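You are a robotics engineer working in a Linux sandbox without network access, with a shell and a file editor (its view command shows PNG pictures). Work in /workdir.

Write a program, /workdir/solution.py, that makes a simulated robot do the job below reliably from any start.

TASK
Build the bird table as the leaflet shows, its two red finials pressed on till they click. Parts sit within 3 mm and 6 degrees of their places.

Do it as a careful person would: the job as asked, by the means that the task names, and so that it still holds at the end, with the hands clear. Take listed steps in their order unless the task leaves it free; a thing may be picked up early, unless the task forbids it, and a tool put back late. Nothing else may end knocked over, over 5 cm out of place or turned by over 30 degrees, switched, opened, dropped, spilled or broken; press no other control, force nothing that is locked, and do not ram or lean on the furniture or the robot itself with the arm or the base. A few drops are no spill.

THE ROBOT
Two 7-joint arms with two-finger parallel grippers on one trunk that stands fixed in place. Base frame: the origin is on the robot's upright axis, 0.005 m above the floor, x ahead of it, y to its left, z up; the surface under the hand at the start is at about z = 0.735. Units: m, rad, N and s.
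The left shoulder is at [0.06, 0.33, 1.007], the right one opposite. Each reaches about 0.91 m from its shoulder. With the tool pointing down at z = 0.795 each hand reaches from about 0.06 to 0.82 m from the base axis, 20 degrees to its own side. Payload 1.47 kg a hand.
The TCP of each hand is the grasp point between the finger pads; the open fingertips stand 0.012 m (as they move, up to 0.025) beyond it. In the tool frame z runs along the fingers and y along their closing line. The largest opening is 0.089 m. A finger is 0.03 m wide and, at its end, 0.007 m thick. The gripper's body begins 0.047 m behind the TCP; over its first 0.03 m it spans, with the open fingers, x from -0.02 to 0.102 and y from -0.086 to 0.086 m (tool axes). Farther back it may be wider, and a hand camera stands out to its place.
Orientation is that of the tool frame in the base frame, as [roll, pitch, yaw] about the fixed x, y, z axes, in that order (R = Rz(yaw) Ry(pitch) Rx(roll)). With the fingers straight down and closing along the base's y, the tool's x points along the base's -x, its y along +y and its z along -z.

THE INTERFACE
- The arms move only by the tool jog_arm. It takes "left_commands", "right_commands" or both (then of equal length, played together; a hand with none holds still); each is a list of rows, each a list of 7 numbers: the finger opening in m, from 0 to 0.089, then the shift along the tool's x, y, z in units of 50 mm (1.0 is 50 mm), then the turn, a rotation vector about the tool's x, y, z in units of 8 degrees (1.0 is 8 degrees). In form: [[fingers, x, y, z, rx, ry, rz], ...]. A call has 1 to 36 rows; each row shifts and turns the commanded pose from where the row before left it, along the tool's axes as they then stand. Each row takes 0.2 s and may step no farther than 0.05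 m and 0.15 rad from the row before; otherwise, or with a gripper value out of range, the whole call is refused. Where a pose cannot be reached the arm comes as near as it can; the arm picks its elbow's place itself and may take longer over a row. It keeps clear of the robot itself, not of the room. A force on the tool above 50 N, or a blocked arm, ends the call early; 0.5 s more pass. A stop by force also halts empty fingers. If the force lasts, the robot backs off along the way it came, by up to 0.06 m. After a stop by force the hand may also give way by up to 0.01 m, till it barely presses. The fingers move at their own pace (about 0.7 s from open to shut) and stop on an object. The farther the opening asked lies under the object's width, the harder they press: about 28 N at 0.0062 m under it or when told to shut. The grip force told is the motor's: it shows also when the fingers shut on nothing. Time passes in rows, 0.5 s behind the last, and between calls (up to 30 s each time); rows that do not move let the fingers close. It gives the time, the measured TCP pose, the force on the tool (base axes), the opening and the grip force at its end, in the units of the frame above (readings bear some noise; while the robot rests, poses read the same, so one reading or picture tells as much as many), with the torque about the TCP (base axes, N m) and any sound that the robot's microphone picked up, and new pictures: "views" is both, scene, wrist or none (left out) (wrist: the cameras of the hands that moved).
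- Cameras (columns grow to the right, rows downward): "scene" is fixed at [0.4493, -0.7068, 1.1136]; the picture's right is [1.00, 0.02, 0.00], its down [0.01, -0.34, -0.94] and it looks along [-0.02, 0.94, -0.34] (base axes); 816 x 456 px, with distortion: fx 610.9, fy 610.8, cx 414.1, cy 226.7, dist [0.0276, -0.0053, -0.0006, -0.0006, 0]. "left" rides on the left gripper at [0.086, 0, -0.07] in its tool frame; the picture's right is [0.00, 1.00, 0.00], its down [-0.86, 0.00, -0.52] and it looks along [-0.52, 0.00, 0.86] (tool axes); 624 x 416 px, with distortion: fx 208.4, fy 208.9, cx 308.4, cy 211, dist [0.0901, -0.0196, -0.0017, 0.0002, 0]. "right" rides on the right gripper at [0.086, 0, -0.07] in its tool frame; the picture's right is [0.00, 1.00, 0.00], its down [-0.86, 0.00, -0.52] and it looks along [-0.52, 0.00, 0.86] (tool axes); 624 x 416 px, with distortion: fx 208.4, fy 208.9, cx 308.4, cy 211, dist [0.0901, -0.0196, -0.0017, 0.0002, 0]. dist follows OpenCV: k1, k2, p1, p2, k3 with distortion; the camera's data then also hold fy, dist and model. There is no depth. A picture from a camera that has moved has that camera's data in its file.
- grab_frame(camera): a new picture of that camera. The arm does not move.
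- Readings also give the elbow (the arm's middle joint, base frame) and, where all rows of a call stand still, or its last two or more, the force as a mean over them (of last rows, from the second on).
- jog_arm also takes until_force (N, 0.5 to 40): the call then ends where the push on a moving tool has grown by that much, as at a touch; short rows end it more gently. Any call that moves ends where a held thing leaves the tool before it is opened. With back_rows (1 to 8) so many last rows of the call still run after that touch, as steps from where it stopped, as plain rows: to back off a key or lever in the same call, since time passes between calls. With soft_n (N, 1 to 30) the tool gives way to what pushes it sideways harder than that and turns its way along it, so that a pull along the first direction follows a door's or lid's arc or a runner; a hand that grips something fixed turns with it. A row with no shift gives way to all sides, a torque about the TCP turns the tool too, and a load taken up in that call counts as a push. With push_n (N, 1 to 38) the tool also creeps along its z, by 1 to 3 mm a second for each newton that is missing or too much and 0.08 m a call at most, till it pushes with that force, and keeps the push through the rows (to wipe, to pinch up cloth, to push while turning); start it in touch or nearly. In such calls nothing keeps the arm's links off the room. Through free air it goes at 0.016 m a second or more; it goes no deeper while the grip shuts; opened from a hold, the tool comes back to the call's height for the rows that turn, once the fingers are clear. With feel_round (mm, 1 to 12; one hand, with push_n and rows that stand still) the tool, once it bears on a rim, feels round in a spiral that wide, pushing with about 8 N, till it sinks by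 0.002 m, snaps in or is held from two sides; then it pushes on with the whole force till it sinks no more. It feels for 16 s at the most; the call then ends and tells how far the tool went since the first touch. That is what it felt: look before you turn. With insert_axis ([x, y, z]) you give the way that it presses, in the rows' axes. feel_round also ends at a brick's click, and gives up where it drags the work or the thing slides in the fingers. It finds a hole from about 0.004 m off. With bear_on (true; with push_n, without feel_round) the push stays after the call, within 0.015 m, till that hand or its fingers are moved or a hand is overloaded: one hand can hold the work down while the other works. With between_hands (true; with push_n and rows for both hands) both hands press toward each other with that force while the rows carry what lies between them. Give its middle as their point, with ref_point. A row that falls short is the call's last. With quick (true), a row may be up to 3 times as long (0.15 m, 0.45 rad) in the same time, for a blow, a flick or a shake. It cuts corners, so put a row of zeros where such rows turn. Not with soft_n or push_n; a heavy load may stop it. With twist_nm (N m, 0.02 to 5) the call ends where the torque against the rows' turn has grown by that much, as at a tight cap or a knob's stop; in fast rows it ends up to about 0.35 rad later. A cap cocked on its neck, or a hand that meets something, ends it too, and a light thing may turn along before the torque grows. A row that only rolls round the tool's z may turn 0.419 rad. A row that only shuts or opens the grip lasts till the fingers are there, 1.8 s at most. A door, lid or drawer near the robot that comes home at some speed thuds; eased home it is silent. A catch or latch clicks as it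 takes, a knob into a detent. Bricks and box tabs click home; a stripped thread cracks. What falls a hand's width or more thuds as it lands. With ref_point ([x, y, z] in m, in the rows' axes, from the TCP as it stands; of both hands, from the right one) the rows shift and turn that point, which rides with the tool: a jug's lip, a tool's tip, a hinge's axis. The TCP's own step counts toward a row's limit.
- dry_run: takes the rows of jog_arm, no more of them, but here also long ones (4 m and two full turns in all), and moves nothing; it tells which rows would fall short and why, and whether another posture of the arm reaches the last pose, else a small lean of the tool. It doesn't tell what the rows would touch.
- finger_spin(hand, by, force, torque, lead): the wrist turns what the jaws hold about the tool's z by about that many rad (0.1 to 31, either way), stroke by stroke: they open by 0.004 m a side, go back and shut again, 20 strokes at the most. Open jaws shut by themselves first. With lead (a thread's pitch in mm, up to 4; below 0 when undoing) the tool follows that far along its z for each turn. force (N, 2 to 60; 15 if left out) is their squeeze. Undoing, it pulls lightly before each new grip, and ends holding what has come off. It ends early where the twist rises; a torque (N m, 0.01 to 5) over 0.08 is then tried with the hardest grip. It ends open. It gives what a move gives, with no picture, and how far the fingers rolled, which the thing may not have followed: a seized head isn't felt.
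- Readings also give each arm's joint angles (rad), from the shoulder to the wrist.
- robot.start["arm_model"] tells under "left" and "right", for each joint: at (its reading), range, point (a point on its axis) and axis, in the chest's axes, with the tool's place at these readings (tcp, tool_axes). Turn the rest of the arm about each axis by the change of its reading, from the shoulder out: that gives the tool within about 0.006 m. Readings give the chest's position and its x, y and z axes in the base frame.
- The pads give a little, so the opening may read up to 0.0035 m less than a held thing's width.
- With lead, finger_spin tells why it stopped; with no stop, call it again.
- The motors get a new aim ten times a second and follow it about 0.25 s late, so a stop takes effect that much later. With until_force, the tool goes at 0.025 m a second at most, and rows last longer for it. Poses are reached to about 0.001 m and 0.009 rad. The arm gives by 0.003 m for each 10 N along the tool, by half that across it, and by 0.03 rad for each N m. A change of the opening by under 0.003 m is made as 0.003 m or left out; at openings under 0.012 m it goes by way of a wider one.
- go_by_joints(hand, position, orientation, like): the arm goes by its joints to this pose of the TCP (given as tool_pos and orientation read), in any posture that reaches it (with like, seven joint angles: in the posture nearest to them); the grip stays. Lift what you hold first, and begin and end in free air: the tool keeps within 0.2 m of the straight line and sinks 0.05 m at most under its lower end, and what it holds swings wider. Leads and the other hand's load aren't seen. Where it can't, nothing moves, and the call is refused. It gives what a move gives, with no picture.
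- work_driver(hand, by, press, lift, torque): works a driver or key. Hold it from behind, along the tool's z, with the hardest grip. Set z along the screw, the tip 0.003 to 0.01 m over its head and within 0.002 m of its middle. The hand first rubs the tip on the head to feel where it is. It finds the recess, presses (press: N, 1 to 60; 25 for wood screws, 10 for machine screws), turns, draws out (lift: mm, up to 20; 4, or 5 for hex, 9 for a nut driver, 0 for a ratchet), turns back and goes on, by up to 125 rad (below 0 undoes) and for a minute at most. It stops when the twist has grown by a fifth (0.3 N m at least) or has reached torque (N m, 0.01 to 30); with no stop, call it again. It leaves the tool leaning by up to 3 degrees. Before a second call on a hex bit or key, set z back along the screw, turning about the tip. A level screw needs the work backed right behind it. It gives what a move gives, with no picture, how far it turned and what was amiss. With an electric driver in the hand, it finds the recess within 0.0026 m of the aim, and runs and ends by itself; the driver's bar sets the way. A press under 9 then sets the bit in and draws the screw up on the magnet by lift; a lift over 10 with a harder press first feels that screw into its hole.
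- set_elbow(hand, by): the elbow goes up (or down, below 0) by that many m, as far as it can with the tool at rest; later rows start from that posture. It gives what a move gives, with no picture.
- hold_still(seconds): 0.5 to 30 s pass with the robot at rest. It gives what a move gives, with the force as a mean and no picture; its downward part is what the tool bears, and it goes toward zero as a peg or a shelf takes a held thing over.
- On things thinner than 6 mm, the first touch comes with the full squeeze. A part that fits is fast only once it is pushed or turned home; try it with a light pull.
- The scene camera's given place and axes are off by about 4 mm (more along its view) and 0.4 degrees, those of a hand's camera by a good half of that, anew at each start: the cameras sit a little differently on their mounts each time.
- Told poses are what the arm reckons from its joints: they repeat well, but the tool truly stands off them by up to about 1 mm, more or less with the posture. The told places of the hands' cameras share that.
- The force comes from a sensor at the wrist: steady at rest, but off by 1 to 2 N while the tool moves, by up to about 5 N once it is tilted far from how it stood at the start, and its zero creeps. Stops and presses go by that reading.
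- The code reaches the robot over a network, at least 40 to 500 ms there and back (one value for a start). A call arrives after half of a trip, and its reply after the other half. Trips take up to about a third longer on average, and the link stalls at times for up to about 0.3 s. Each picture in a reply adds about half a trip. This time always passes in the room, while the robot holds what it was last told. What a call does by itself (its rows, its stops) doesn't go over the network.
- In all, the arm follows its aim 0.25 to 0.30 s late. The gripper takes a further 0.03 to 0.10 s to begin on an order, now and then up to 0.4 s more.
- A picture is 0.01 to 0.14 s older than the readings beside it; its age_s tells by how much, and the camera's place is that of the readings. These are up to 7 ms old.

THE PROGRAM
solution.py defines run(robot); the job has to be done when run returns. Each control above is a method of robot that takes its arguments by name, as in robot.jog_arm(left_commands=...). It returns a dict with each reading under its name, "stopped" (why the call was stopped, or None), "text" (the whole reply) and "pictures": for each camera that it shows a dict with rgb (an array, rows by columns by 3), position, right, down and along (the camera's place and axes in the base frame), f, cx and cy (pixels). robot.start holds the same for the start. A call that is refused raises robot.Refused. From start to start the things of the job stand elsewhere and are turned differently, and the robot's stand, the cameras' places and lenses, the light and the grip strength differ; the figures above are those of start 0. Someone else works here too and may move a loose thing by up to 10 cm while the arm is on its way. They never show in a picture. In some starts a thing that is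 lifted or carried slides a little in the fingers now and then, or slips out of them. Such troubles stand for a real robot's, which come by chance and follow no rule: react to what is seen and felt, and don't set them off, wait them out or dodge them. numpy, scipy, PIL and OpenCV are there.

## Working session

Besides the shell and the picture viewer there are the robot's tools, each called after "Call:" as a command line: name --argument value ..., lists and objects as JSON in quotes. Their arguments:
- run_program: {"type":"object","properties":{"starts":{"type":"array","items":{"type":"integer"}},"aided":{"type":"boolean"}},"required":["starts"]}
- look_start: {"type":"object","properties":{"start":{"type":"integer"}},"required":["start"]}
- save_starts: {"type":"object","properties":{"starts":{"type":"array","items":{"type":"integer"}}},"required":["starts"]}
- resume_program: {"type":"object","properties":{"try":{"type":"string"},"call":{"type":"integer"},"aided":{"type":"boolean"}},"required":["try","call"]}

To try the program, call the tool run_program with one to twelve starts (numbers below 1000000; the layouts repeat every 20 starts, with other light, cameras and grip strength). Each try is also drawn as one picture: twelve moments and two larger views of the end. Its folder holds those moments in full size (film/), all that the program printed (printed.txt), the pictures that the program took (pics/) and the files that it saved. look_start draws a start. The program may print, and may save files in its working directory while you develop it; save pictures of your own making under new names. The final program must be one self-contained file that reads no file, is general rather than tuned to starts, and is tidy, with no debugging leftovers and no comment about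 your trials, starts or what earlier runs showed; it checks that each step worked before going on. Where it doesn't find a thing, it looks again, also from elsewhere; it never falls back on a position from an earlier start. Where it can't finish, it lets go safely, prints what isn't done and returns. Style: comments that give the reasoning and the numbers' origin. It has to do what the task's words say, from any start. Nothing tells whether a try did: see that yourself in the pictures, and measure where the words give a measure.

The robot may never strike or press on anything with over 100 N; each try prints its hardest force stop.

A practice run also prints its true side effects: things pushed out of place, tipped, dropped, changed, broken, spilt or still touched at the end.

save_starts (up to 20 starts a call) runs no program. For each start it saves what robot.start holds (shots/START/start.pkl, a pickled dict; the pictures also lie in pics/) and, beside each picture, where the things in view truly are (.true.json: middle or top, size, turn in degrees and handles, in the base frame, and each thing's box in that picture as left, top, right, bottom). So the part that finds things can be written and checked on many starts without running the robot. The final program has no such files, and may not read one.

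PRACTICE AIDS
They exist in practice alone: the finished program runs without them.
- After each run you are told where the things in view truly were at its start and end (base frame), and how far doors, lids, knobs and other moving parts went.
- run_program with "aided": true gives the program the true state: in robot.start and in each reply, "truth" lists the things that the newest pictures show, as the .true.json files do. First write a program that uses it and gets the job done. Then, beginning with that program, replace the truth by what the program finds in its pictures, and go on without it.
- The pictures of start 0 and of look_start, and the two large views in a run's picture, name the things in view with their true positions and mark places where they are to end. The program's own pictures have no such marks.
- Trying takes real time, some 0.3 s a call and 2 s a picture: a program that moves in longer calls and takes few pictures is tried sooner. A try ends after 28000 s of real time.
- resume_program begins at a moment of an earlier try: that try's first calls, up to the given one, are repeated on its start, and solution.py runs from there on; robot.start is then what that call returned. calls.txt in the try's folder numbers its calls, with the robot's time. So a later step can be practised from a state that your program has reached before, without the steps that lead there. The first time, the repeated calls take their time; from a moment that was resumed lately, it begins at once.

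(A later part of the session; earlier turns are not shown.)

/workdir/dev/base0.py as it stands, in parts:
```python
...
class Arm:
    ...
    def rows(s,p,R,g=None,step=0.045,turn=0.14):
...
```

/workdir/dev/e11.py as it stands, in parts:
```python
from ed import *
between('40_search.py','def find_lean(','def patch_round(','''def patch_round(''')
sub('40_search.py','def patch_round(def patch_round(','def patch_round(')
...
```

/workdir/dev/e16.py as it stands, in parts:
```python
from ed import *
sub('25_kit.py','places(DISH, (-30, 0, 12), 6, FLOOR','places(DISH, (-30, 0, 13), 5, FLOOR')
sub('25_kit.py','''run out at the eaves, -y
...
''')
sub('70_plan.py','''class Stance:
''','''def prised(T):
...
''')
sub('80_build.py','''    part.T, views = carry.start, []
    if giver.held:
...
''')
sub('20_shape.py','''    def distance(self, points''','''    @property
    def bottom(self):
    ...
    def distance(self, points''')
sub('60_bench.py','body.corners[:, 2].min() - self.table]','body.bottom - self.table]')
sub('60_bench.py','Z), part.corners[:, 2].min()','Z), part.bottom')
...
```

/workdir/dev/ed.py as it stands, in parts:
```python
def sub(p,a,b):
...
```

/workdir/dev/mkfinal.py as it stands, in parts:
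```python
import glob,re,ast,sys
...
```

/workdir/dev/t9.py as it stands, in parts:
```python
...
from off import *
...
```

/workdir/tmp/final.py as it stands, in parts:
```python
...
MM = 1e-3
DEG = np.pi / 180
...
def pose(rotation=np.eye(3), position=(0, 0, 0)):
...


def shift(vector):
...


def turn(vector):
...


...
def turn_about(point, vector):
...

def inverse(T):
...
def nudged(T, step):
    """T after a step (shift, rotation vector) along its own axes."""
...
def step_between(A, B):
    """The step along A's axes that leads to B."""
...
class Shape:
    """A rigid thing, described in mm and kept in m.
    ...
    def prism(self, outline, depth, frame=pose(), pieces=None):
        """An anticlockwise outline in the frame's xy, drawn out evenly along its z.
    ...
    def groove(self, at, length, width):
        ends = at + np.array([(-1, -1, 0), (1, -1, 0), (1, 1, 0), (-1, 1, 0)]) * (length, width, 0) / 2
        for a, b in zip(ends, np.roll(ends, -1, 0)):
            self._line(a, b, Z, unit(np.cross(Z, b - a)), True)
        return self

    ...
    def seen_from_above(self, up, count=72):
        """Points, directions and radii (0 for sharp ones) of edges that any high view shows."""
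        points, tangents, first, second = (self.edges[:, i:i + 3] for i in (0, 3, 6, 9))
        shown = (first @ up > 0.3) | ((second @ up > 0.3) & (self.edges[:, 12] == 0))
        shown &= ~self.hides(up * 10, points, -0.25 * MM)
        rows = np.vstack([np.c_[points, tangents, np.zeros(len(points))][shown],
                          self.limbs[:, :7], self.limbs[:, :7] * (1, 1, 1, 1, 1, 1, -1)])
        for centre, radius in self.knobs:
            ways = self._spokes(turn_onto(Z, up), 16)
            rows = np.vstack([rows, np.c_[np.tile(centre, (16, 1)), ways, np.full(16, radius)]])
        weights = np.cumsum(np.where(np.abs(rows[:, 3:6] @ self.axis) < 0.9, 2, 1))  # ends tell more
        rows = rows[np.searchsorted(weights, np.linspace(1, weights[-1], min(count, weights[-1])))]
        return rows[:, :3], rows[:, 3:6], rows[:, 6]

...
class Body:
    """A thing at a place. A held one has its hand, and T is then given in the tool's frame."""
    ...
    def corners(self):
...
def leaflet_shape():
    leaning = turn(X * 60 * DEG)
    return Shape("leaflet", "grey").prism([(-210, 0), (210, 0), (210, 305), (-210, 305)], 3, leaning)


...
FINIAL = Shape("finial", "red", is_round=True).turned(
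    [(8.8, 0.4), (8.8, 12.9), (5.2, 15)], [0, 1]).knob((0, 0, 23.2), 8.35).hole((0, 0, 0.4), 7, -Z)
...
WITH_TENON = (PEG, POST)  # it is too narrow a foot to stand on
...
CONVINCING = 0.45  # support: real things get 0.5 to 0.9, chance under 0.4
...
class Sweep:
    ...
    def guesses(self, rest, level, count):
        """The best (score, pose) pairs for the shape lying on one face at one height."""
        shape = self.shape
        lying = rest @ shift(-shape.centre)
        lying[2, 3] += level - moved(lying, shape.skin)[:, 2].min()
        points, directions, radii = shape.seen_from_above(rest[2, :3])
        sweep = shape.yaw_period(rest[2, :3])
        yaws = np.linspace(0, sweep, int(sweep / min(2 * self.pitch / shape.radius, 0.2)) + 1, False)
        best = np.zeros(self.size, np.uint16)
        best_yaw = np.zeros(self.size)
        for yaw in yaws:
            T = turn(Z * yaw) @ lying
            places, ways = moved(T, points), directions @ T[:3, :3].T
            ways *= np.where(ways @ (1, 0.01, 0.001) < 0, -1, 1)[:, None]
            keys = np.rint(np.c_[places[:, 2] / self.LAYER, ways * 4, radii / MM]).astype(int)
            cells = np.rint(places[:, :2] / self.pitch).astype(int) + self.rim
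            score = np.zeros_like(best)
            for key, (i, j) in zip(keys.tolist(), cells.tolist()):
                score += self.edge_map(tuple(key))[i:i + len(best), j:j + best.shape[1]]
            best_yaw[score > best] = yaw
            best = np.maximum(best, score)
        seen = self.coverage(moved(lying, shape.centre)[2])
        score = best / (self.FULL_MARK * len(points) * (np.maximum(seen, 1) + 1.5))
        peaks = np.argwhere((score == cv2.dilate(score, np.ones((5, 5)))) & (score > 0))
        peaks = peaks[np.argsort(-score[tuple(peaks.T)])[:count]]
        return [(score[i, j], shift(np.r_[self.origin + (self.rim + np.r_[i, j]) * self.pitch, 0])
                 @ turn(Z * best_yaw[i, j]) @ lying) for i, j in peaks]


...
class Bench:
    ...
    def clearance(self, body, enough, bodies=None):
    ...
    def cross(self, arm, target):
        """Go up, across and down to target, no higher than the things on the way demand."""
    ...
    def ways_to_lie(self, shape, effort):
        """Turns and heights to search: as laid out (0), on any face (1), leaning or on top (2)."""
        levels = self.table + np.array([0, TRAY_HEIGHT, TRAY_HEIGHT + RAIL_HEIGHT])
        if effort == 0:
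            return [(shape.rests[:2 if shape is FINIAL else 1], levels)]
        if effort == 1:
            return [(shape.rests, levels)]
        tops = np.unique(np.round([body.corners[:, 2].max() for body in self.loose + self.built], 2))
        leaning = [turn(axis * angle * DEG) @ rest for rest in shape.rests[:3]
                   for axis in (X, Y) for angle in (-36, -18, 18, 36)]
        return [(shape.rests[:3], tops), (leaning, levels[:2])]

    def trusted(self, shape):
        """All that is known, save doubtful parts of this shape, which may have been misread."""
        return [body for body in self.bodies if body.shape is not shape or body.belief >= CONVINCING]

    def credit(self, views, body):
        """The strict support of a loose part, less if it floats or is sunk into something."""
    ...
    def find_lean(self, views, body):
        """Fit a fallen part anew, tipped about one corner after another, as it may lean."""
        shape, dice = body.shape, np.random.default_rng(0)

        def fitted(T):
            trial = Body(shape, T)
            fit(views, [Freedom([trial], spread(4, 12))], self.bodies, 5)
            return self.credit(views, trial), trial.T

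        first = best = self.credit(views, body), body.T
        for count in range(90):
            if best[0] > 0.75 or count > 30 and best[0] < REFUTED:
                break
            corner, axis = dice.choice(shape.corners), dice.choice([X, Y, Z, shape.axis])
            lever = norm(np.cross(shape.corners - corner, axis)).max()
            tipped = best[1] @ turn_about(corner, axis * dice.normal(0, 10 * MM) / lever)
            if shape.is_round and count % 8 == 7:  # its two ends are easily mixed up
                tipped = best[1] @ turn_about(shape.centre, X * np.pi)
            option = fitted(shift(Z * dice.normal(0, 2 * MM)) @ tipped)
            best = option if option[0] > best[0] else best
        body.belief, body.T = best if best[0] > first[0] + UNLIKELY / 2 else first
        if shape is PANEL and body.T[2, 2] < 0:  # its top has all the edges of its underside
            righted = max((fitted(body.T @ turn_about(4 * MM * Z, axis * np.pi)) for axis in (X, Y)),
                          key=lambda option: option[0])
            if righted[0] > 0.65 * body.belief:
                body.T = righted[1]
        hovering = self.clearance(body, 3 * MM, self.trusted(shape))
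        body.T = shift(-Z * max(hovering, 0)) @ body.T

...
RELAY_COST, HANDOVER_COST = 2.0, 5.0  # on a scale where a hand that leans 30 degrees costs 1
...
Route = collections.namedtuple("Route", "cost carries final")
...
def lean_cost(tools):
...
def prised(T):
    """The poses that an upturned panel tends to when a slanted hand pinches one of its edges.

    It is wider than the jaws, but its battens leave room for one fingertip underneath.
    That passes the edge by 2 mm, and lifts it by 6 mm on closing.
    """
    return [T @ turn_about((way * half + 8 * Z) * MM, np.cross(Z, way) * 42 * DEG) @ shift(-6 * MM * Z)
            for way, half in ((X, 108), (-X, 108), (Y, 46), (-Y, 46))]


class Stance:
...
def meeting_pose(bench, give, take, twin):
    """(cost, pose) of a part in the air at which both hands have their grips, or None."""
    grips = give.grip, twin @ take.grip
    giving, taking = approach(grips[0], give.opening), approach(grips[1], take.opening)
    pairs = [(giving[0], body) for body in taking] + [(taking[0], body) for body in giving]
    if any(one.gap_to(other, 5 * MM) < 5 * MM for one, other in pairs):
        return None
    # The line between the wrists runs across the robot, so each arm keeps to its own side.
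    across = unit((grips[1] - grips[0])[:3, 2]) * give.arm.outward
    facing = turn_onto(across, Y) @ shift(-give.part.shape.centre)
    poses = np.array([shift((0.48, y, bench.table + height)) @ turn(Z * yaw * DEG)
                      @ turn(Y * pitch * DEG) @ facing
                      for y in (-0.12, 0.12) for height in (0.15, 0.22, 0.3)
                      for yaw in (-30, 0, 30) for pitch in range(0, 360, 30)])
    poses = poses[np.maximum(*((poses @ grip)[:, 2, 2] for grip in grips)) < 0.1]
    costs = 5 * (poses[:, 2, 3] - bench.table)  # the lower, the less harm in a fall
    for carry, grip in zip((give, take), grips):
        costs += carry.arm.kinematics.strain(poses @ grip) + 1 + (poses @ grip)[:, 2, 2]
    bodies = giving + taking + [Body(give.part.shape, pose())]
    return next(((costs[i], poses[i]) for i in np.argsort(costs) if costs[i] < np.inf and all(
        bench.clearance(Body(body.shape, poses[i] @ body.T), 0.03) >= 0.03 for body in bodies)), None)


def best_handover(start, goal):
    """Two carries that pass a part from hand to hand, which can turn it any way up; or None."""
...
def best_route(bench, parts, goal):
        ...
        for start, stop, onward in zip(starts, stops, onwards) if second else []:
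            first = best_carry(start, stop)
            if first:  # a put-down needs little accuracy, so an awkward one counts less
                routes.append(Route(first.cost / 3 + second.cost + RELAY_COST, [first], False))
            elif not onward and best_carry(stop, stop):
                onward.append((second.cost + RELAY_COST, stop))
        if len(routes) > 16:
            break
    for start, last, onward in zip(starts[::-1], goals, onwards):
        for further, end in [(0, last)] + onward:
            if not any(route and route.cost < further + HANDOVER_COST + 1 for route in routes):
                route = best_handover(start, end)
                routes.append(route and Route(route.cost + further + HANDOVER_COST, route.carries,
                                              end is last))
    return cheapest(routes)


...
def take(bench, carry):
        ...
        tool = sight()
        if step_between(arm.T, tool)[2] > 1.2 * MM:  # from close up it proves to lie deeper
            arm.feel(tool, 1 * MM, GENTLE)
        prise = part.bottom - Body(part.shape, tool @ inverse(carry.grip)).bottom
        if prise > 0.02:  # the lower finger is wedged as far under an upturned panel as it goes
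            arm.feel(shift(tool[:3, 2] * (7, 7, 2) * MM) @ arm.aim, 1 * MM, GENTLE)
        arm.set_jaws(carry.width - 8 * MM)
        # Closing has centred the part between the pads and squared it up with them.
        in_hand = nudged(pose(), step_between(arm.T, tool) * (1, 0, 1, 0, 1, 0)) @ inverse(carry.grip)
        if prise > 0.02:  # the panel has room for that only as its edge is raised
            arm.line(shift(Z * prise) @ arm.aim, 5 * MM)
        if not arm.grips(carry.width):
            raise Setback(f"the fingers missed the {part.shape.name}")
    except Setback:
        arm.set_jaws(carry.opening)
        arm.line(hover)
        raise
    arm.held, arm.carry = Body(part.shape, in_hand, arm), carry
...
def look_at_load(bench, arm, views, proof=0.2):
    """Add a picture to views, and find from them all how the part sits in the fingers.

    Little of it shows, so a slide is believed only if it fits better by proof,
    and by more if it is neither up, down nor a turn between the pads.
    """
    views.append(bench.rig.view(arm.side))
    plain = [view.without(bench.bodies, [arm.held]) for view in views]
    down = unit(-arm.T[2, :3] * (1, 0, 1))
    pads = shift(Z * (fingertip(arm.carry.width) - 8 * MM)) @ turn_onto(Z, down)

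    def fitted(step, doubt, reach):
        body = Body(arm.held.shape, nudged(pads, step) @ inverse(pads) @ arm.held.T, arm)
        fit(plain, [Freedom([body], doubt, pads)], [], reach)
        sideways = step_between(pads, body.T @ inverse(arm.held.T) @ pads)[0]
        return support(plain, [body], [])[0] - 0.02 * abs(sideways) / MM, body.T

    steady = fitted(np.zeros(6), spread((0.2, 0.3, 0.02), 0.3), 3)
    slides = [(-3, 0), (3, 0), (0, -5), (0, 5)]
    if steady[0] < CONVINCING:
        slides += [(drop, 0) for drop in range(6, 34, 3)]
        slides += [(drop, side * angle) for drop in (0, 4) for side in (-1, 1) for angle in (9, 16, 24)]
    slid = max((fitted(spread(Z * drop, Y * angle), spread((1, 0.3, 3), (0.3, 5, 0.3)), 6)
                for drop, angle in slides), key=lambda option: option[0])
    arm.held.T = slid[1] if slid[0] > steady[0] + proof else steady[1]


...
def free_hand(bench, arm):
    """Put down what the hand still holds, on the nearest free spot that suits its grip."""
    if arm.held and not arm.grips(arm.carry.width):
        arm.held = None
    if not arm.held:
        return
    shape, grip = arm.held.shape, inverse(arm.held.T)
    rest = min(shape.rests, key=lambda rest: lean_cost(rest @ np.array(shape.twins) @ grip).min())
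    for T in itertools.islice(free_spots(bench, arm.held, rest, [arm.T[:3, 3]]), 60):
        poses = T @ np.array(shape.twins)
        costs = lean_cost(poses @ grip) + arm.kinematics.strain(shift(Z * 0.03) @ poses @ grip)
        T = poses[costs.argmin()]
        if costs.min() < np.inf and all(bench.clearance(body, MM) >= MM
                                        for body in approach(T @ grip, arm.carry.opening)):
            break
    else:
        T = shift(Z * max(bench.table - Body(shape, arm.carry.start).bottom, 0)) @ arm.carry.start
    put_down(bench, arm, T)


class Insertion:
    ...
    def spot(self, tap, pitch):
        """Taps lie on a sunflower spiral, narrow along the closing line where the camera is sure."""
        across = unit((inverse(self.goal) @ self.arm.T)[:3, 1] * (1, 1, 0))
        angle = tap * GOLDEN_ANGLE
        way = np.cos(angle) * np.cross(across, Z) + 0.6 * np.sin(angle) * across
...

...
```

View /workdir/tmp/a.png

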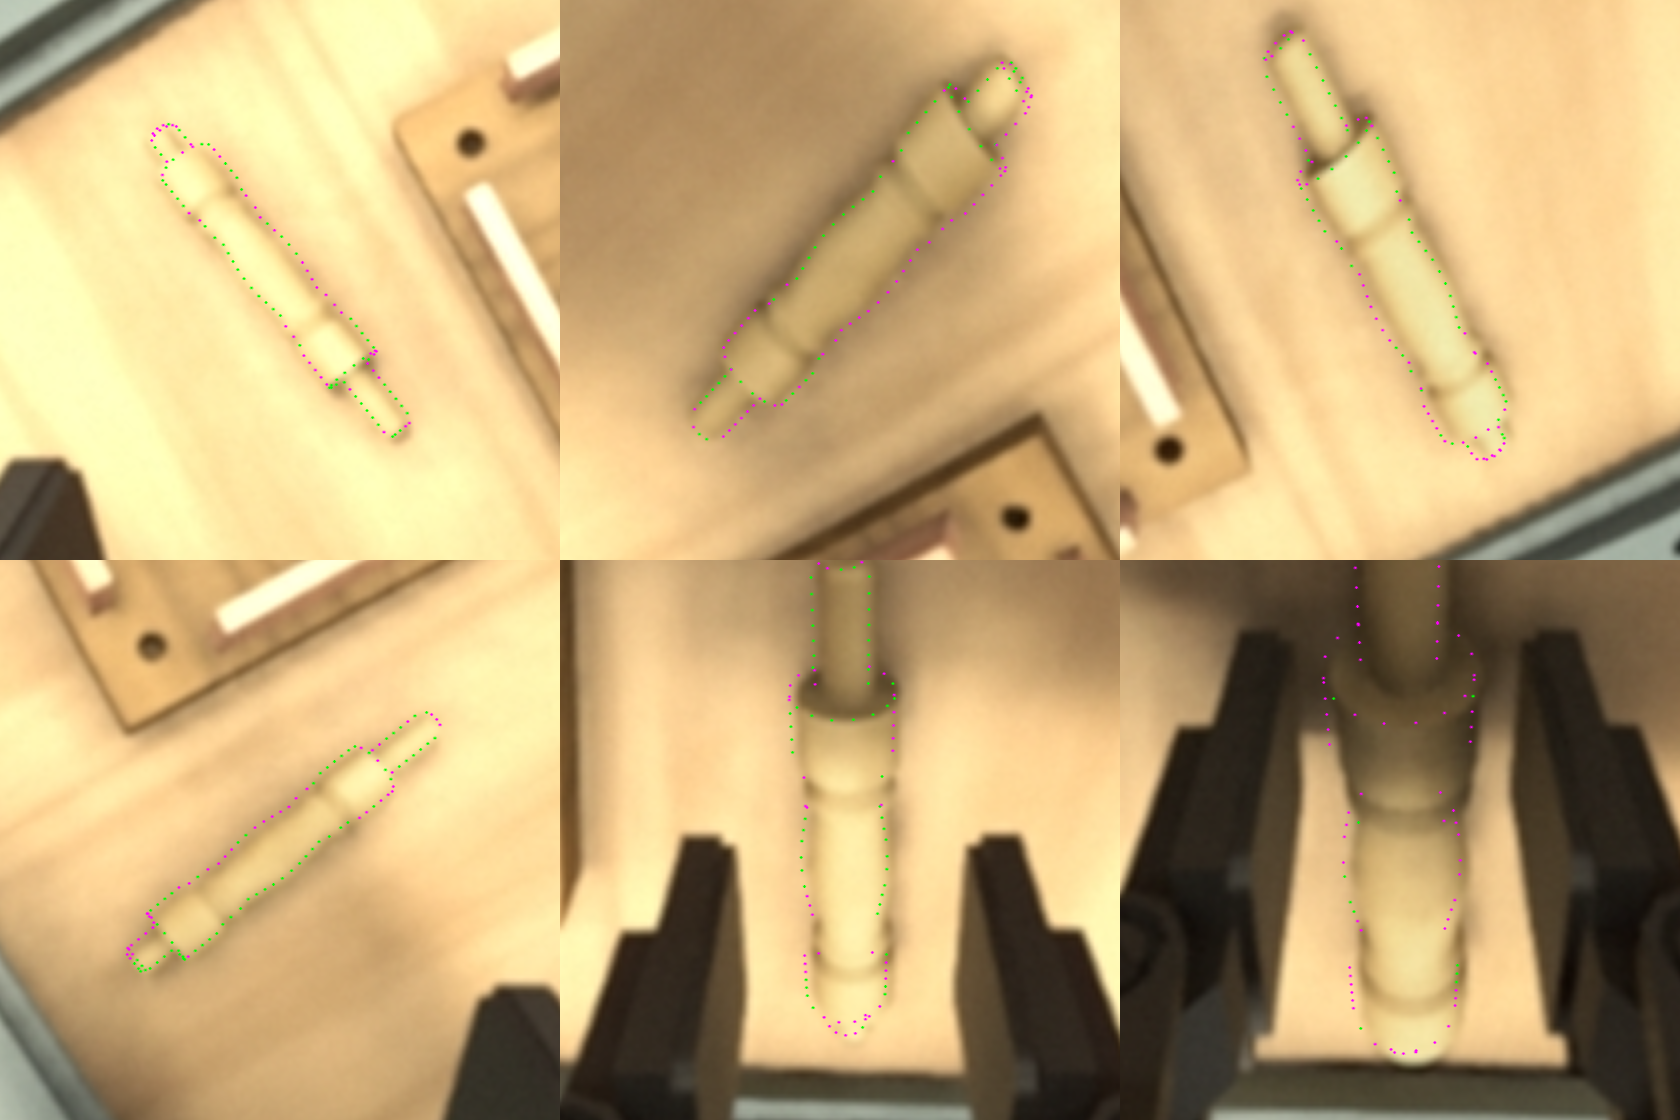

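```bash
cd /workdir/dev; cp -r src src_v6; cat > e17.py <<'E'
from ed import *
sub('20_shape.py',"""        ends = at + np.array([(-1, -1, 0), (1, -1, 0), (1, 1, 0), (-1, 1, 0)]) * (length, width, 0) / 2
""","""        square = np.array([(-1, -1, 0), (1, -1, 0), (1, 1, 0), (-1, 1, 0)])
        ends = at + square * (length, width, 0) / 2
""")
sub('20_shape.py',"""        weights = np.cumsum(np.where(np.abs(rows[:, 3:6] @ self.axis) < 0.9, 2, 1))  # ends tell more
""","""        # Its ends tell more than its sides, so they get twice the share.
        weights = np.cumsum(np.where(np.abs(rows[:, 3:6] @ self.axis) < 0.9, 2, 1))
""")
sub('25_kit.py',"""    leaning = turn(X * 60 * DEG)
    return Shape("leaflet", "grey").prism([(-210, 0), (210, 0), (210, 305), (-210, 305)], 3, leaning)
""","""    outline = [(-210, 0), (210, 0), (210, 305), (-210, 305)]
    return Shape("leaflet", "grey").prism(outline, 3, turn(X * 60 * DEG))
""")
sub('40_search.py',"""        yaws = np.linspace(0, sweep, int(sweep / min(2 * self.pitch / shape.radius, 0.2)) + 1, False)
""","""        stride = min(2 * self.pitch / shape.radius, 0.2)  # its ends move by two cells
        yaws = np.linspace(0, sweep, int(sweep / stride) + 1, False)
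""")
sub('60_bench.py',"""        tops = np.unique(np.round([body.corners[:, 2].max() for body in self.loose + self.built], 2))
""","""        tops = np.unique([body.corners[:, 2].max().round(2) for body in self.loose + self.built])
""")
sub('60_bench.py',"""        return [body for body in self.bodies if body.shape is not shape or body.belief >= CONVINCING]
""","""        return [body for body in self.bodies
                if body.shape is not shape or body.belief >= CONVINCING]
""")
sub('60_bench.py',"""            righted = max((fitted(body.T @ turn_about(4 * MM * Z, axis * np.pi)) for axis in (X, Y)),
                          key=lambda option: option[0])
""","""            flips = [body.T @ turn_about(4 * MM * Z, axis * np.pi) for axis in (X, Y)]
            righted = max(map(fitted, flips), key=lambda option: option[0])
""")
sub('70_plan.py',"""    return [T @ turn_about((way * half + 8 * Z) * MM, np.cross(Z, way) * 42 * DEG) @ shift(-6 * MM * Z)
            for way, half in ((X, 108), (-X, 108), (Y, 46), (-Y, 46))]
""","""    edges = [(X, 108), (-X, 108), (Y, 46), (-Y, 46)]
    return [T @ turn_about((way * half + 8 * Z) * MM, np.cross(Z, way) * 42 * DEG)
            @ shift(-6 * MM * Z) for way, half in edges]
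""")
sub('70_plan.py',"""    return next(((costs[i], poses[i]) for i in np.argsort(costs) if costs[i] < np.inf and all(
        bench.clearance(Body(body.shape, poses[i] @ body.T), 0.03) >= 0.03 for body in bodies)), None)
""","""    for i in np.argsort(costs):
        if costs[i] < np.inf and all(
                bench.clearance(Body(body.shape, poses[i] @ body.T), 0.03) >= 0.03
                for body in bodies):
            return costs[i], poses[i]
    return None
""")
sub('80_build.py',"""        in_hand = nudged(pose(), step_between(arm.T, tool) * (1, 0, 1, 0, 1, 0)) @ inverse(carry.grip)
""","""        off_plan = step_between(arm.T, tool) * (1, 0, 1, 0, 1, 0)
        in_hand = nudged(pose(), off_plan) @ inverse(carry.grip)
""")
sub('80_build.py',"""        slides += [(drop, side * angle) for drop in (0, 4) for side in (-1, 1) for angle in (9, 16, 24)]
""","""        slides += itertools.product((0, 4), (-9, -16, -24, 9, 16, 24))
""")
sub('80_build.py',"""    slides = [(-3, 0), (3, 0), (0, -5), (0, 5)]
""","""    slides = [(-3, 0), (3, 0), (0, -5), (0, 5)]  # mm down, and degrees between the pads
""")
sub('80_build.py','''"""Taps lie on a sunflower spiral, narrow along the closing line where the camera is sure."""''',
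 '''"""Taps lie on a sunflower spiral, narrow along the closing line, which is known best."""''')
# behaviour
sub('70_plan.py',"""    for start, last, onward in zip(starts[::-1], goals, onwards):
        for further, end in [(0, last)] + onward:
            if not any(route and route.cost < further + HANDOVER_COST + 1 for route in routes):
                route = best_handover(start, end)
                routes.append(route and Route(route.cost + further + HANDOVER_COST, route.carries,
                                              end is last))
""","""    # A finial leaves a second hand only the top of its ball, so that is a last resort.
    toll = HANDOVER_COST * (2.2 if easiest.part.shape is FINIAL else 1)
    for start, last, onward in zip(starts[::-1], goals, onwards):
        for further, end in [(0, last)] + onward:
            if not any(route and route.cost < further + toll + 1 for route in routes):
                route = best_handover(start, end)
                if route:
                    routes.append(Route(route.cost + further + toll, route.carries, end is last))
""")
sub('80_build.py',"""    rest = min(shape.rests, key=lambda rest: lean_cost(rest @ np.array(shape.twins) @ grip).min())
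""","""    rest = min(shape.rests, key=lambda rest: lean_cost(rest @ np.array(shape.twins) @ grip).min()
               + 3 * abs(rest[2, 2]) * (shape in WITH_TENON))
""")
E
python e17.py && python mkfinal.py /workdir/tmp/final.py
ls ../runs/032_start136 ../runs/032_start137 ../runs/035_start134 ../runs/031_start114 | grep -E "bench(1[789])|regroup" | tr '\n' ' '
(timeout 550 python t9.py 032_start136:bench18 032_start137:bench18 > /workdir/tmp/p1.txt 2>&1 &  timeout 550 python t9.py 035_start134:bench18 031_start114:bench18 031_start116:bench18 > /workdir/tmp/p2.txt 2>&1; wait); cat /workdir/tmp/p[12].txt
```

```text
/workdir/tmp/final.py 2415 lines; longest 100 ; over 100: 0
bench17.pkl bench18.pkl bench19.pkl regroup634.pkl bench17.pkl bench18.pkl bench19.pkl regroup134.pkl regroup342.pkl regroup369.pkl regroup412.pkl regroup745.pkl regroup782.pkl bench17.pkl bench18.pkl bench19.pkl regroup352.pkl regroup701.pkl regroup758.pkl bench17.pkl bench18.pkl bench19.pkl regroup461.pkl regroup491.pkl regroup591.pkl == 032_start136:bench18 2
finial r[46, 45] 6.5 RELAY 22s | finial l[0, 0] 1.5 2s | finial r[5, 3] 11.7 RELAY 33s | finial l[48, 45] 6.6 RELAY 13s | finial l[0, 0] 1.5 2s | 
== 032_start137:bench18 2
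finial r[6, 41] 13.4 RELAY 62s | finial r[48, 45] 7.5 RELAY 23s | finial l[14, 15] 2.4 2s | finial r[3, 3] 12.5 RELAY 76s | finial r[48, 45] 6.5 RELAY 17s | finial l[0, 0] 1.4 1s | 
['146', '143', '95']
== 035_start134:bench18 2
finial r[3, 3] 11.6 RELAY 97s | finial r[48, 45] 9.2 119s | finial r[3, 3] 11.7 RELAY 78s | finial r[48, 45] 6.5 RELAY 38s | finial l[0, 0] 1.4 1s | 
== 031_start114:bench18 2
finial r[2, 3] 11.6 RELAY 88s | finial r[48, 44] 9.2 109s | 
```

```bash
cd /workdir/dev; pkill -f t9.py; python mkfinal.py; head -30 ../solution.py; df -h /workdir | tail -1; free -m
```

```text
/workdir/solution.py 2415 lines; longest 100 ; over 100: 0
"""Builds the bird table of the leaflet with two arms, and presses its finials home.

The kit is known by its shapes alone. Everything on the table is found by fitting those shapes
to the edges in pictures from the hand cameras, which calibrates the cameras as well. Then, for
each place in the leaflet's order:

  1. a hand and a grip are chosen that suit both the part as it lies and its place; if there is
     none, the part is first put down elsewhere, or passed from hand to hand;
  2. the part is looked at again just before the fingers close, and watched while it is carried;
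  3. it is set in by touch, with a few newtons, till it is felt at the depth of its seat;
  4. two more pictures have to show it seated, and a finial has to be heard to click.

Whatever goes wrong raises a Setback. The hands are then freed, the table is looked over where it
happened, and the step is planned anew from what is seen.
"""

import collections
import copy
import functools
import itertools

import cv2
import numpy as np
from scipy.spatial import ConvexHull
from scipy.spatial.transform import Rotation

MM = 1e-3
DEG = np.pi / 180
X, Y, Z = np.eye(3)

/dev/vda        252G  8.8G   73G  11% /
               total        used        free      shared  buff/cache   available
Mem:            3984         383        3546          13         328        3601
Swap:              0           0           0
```

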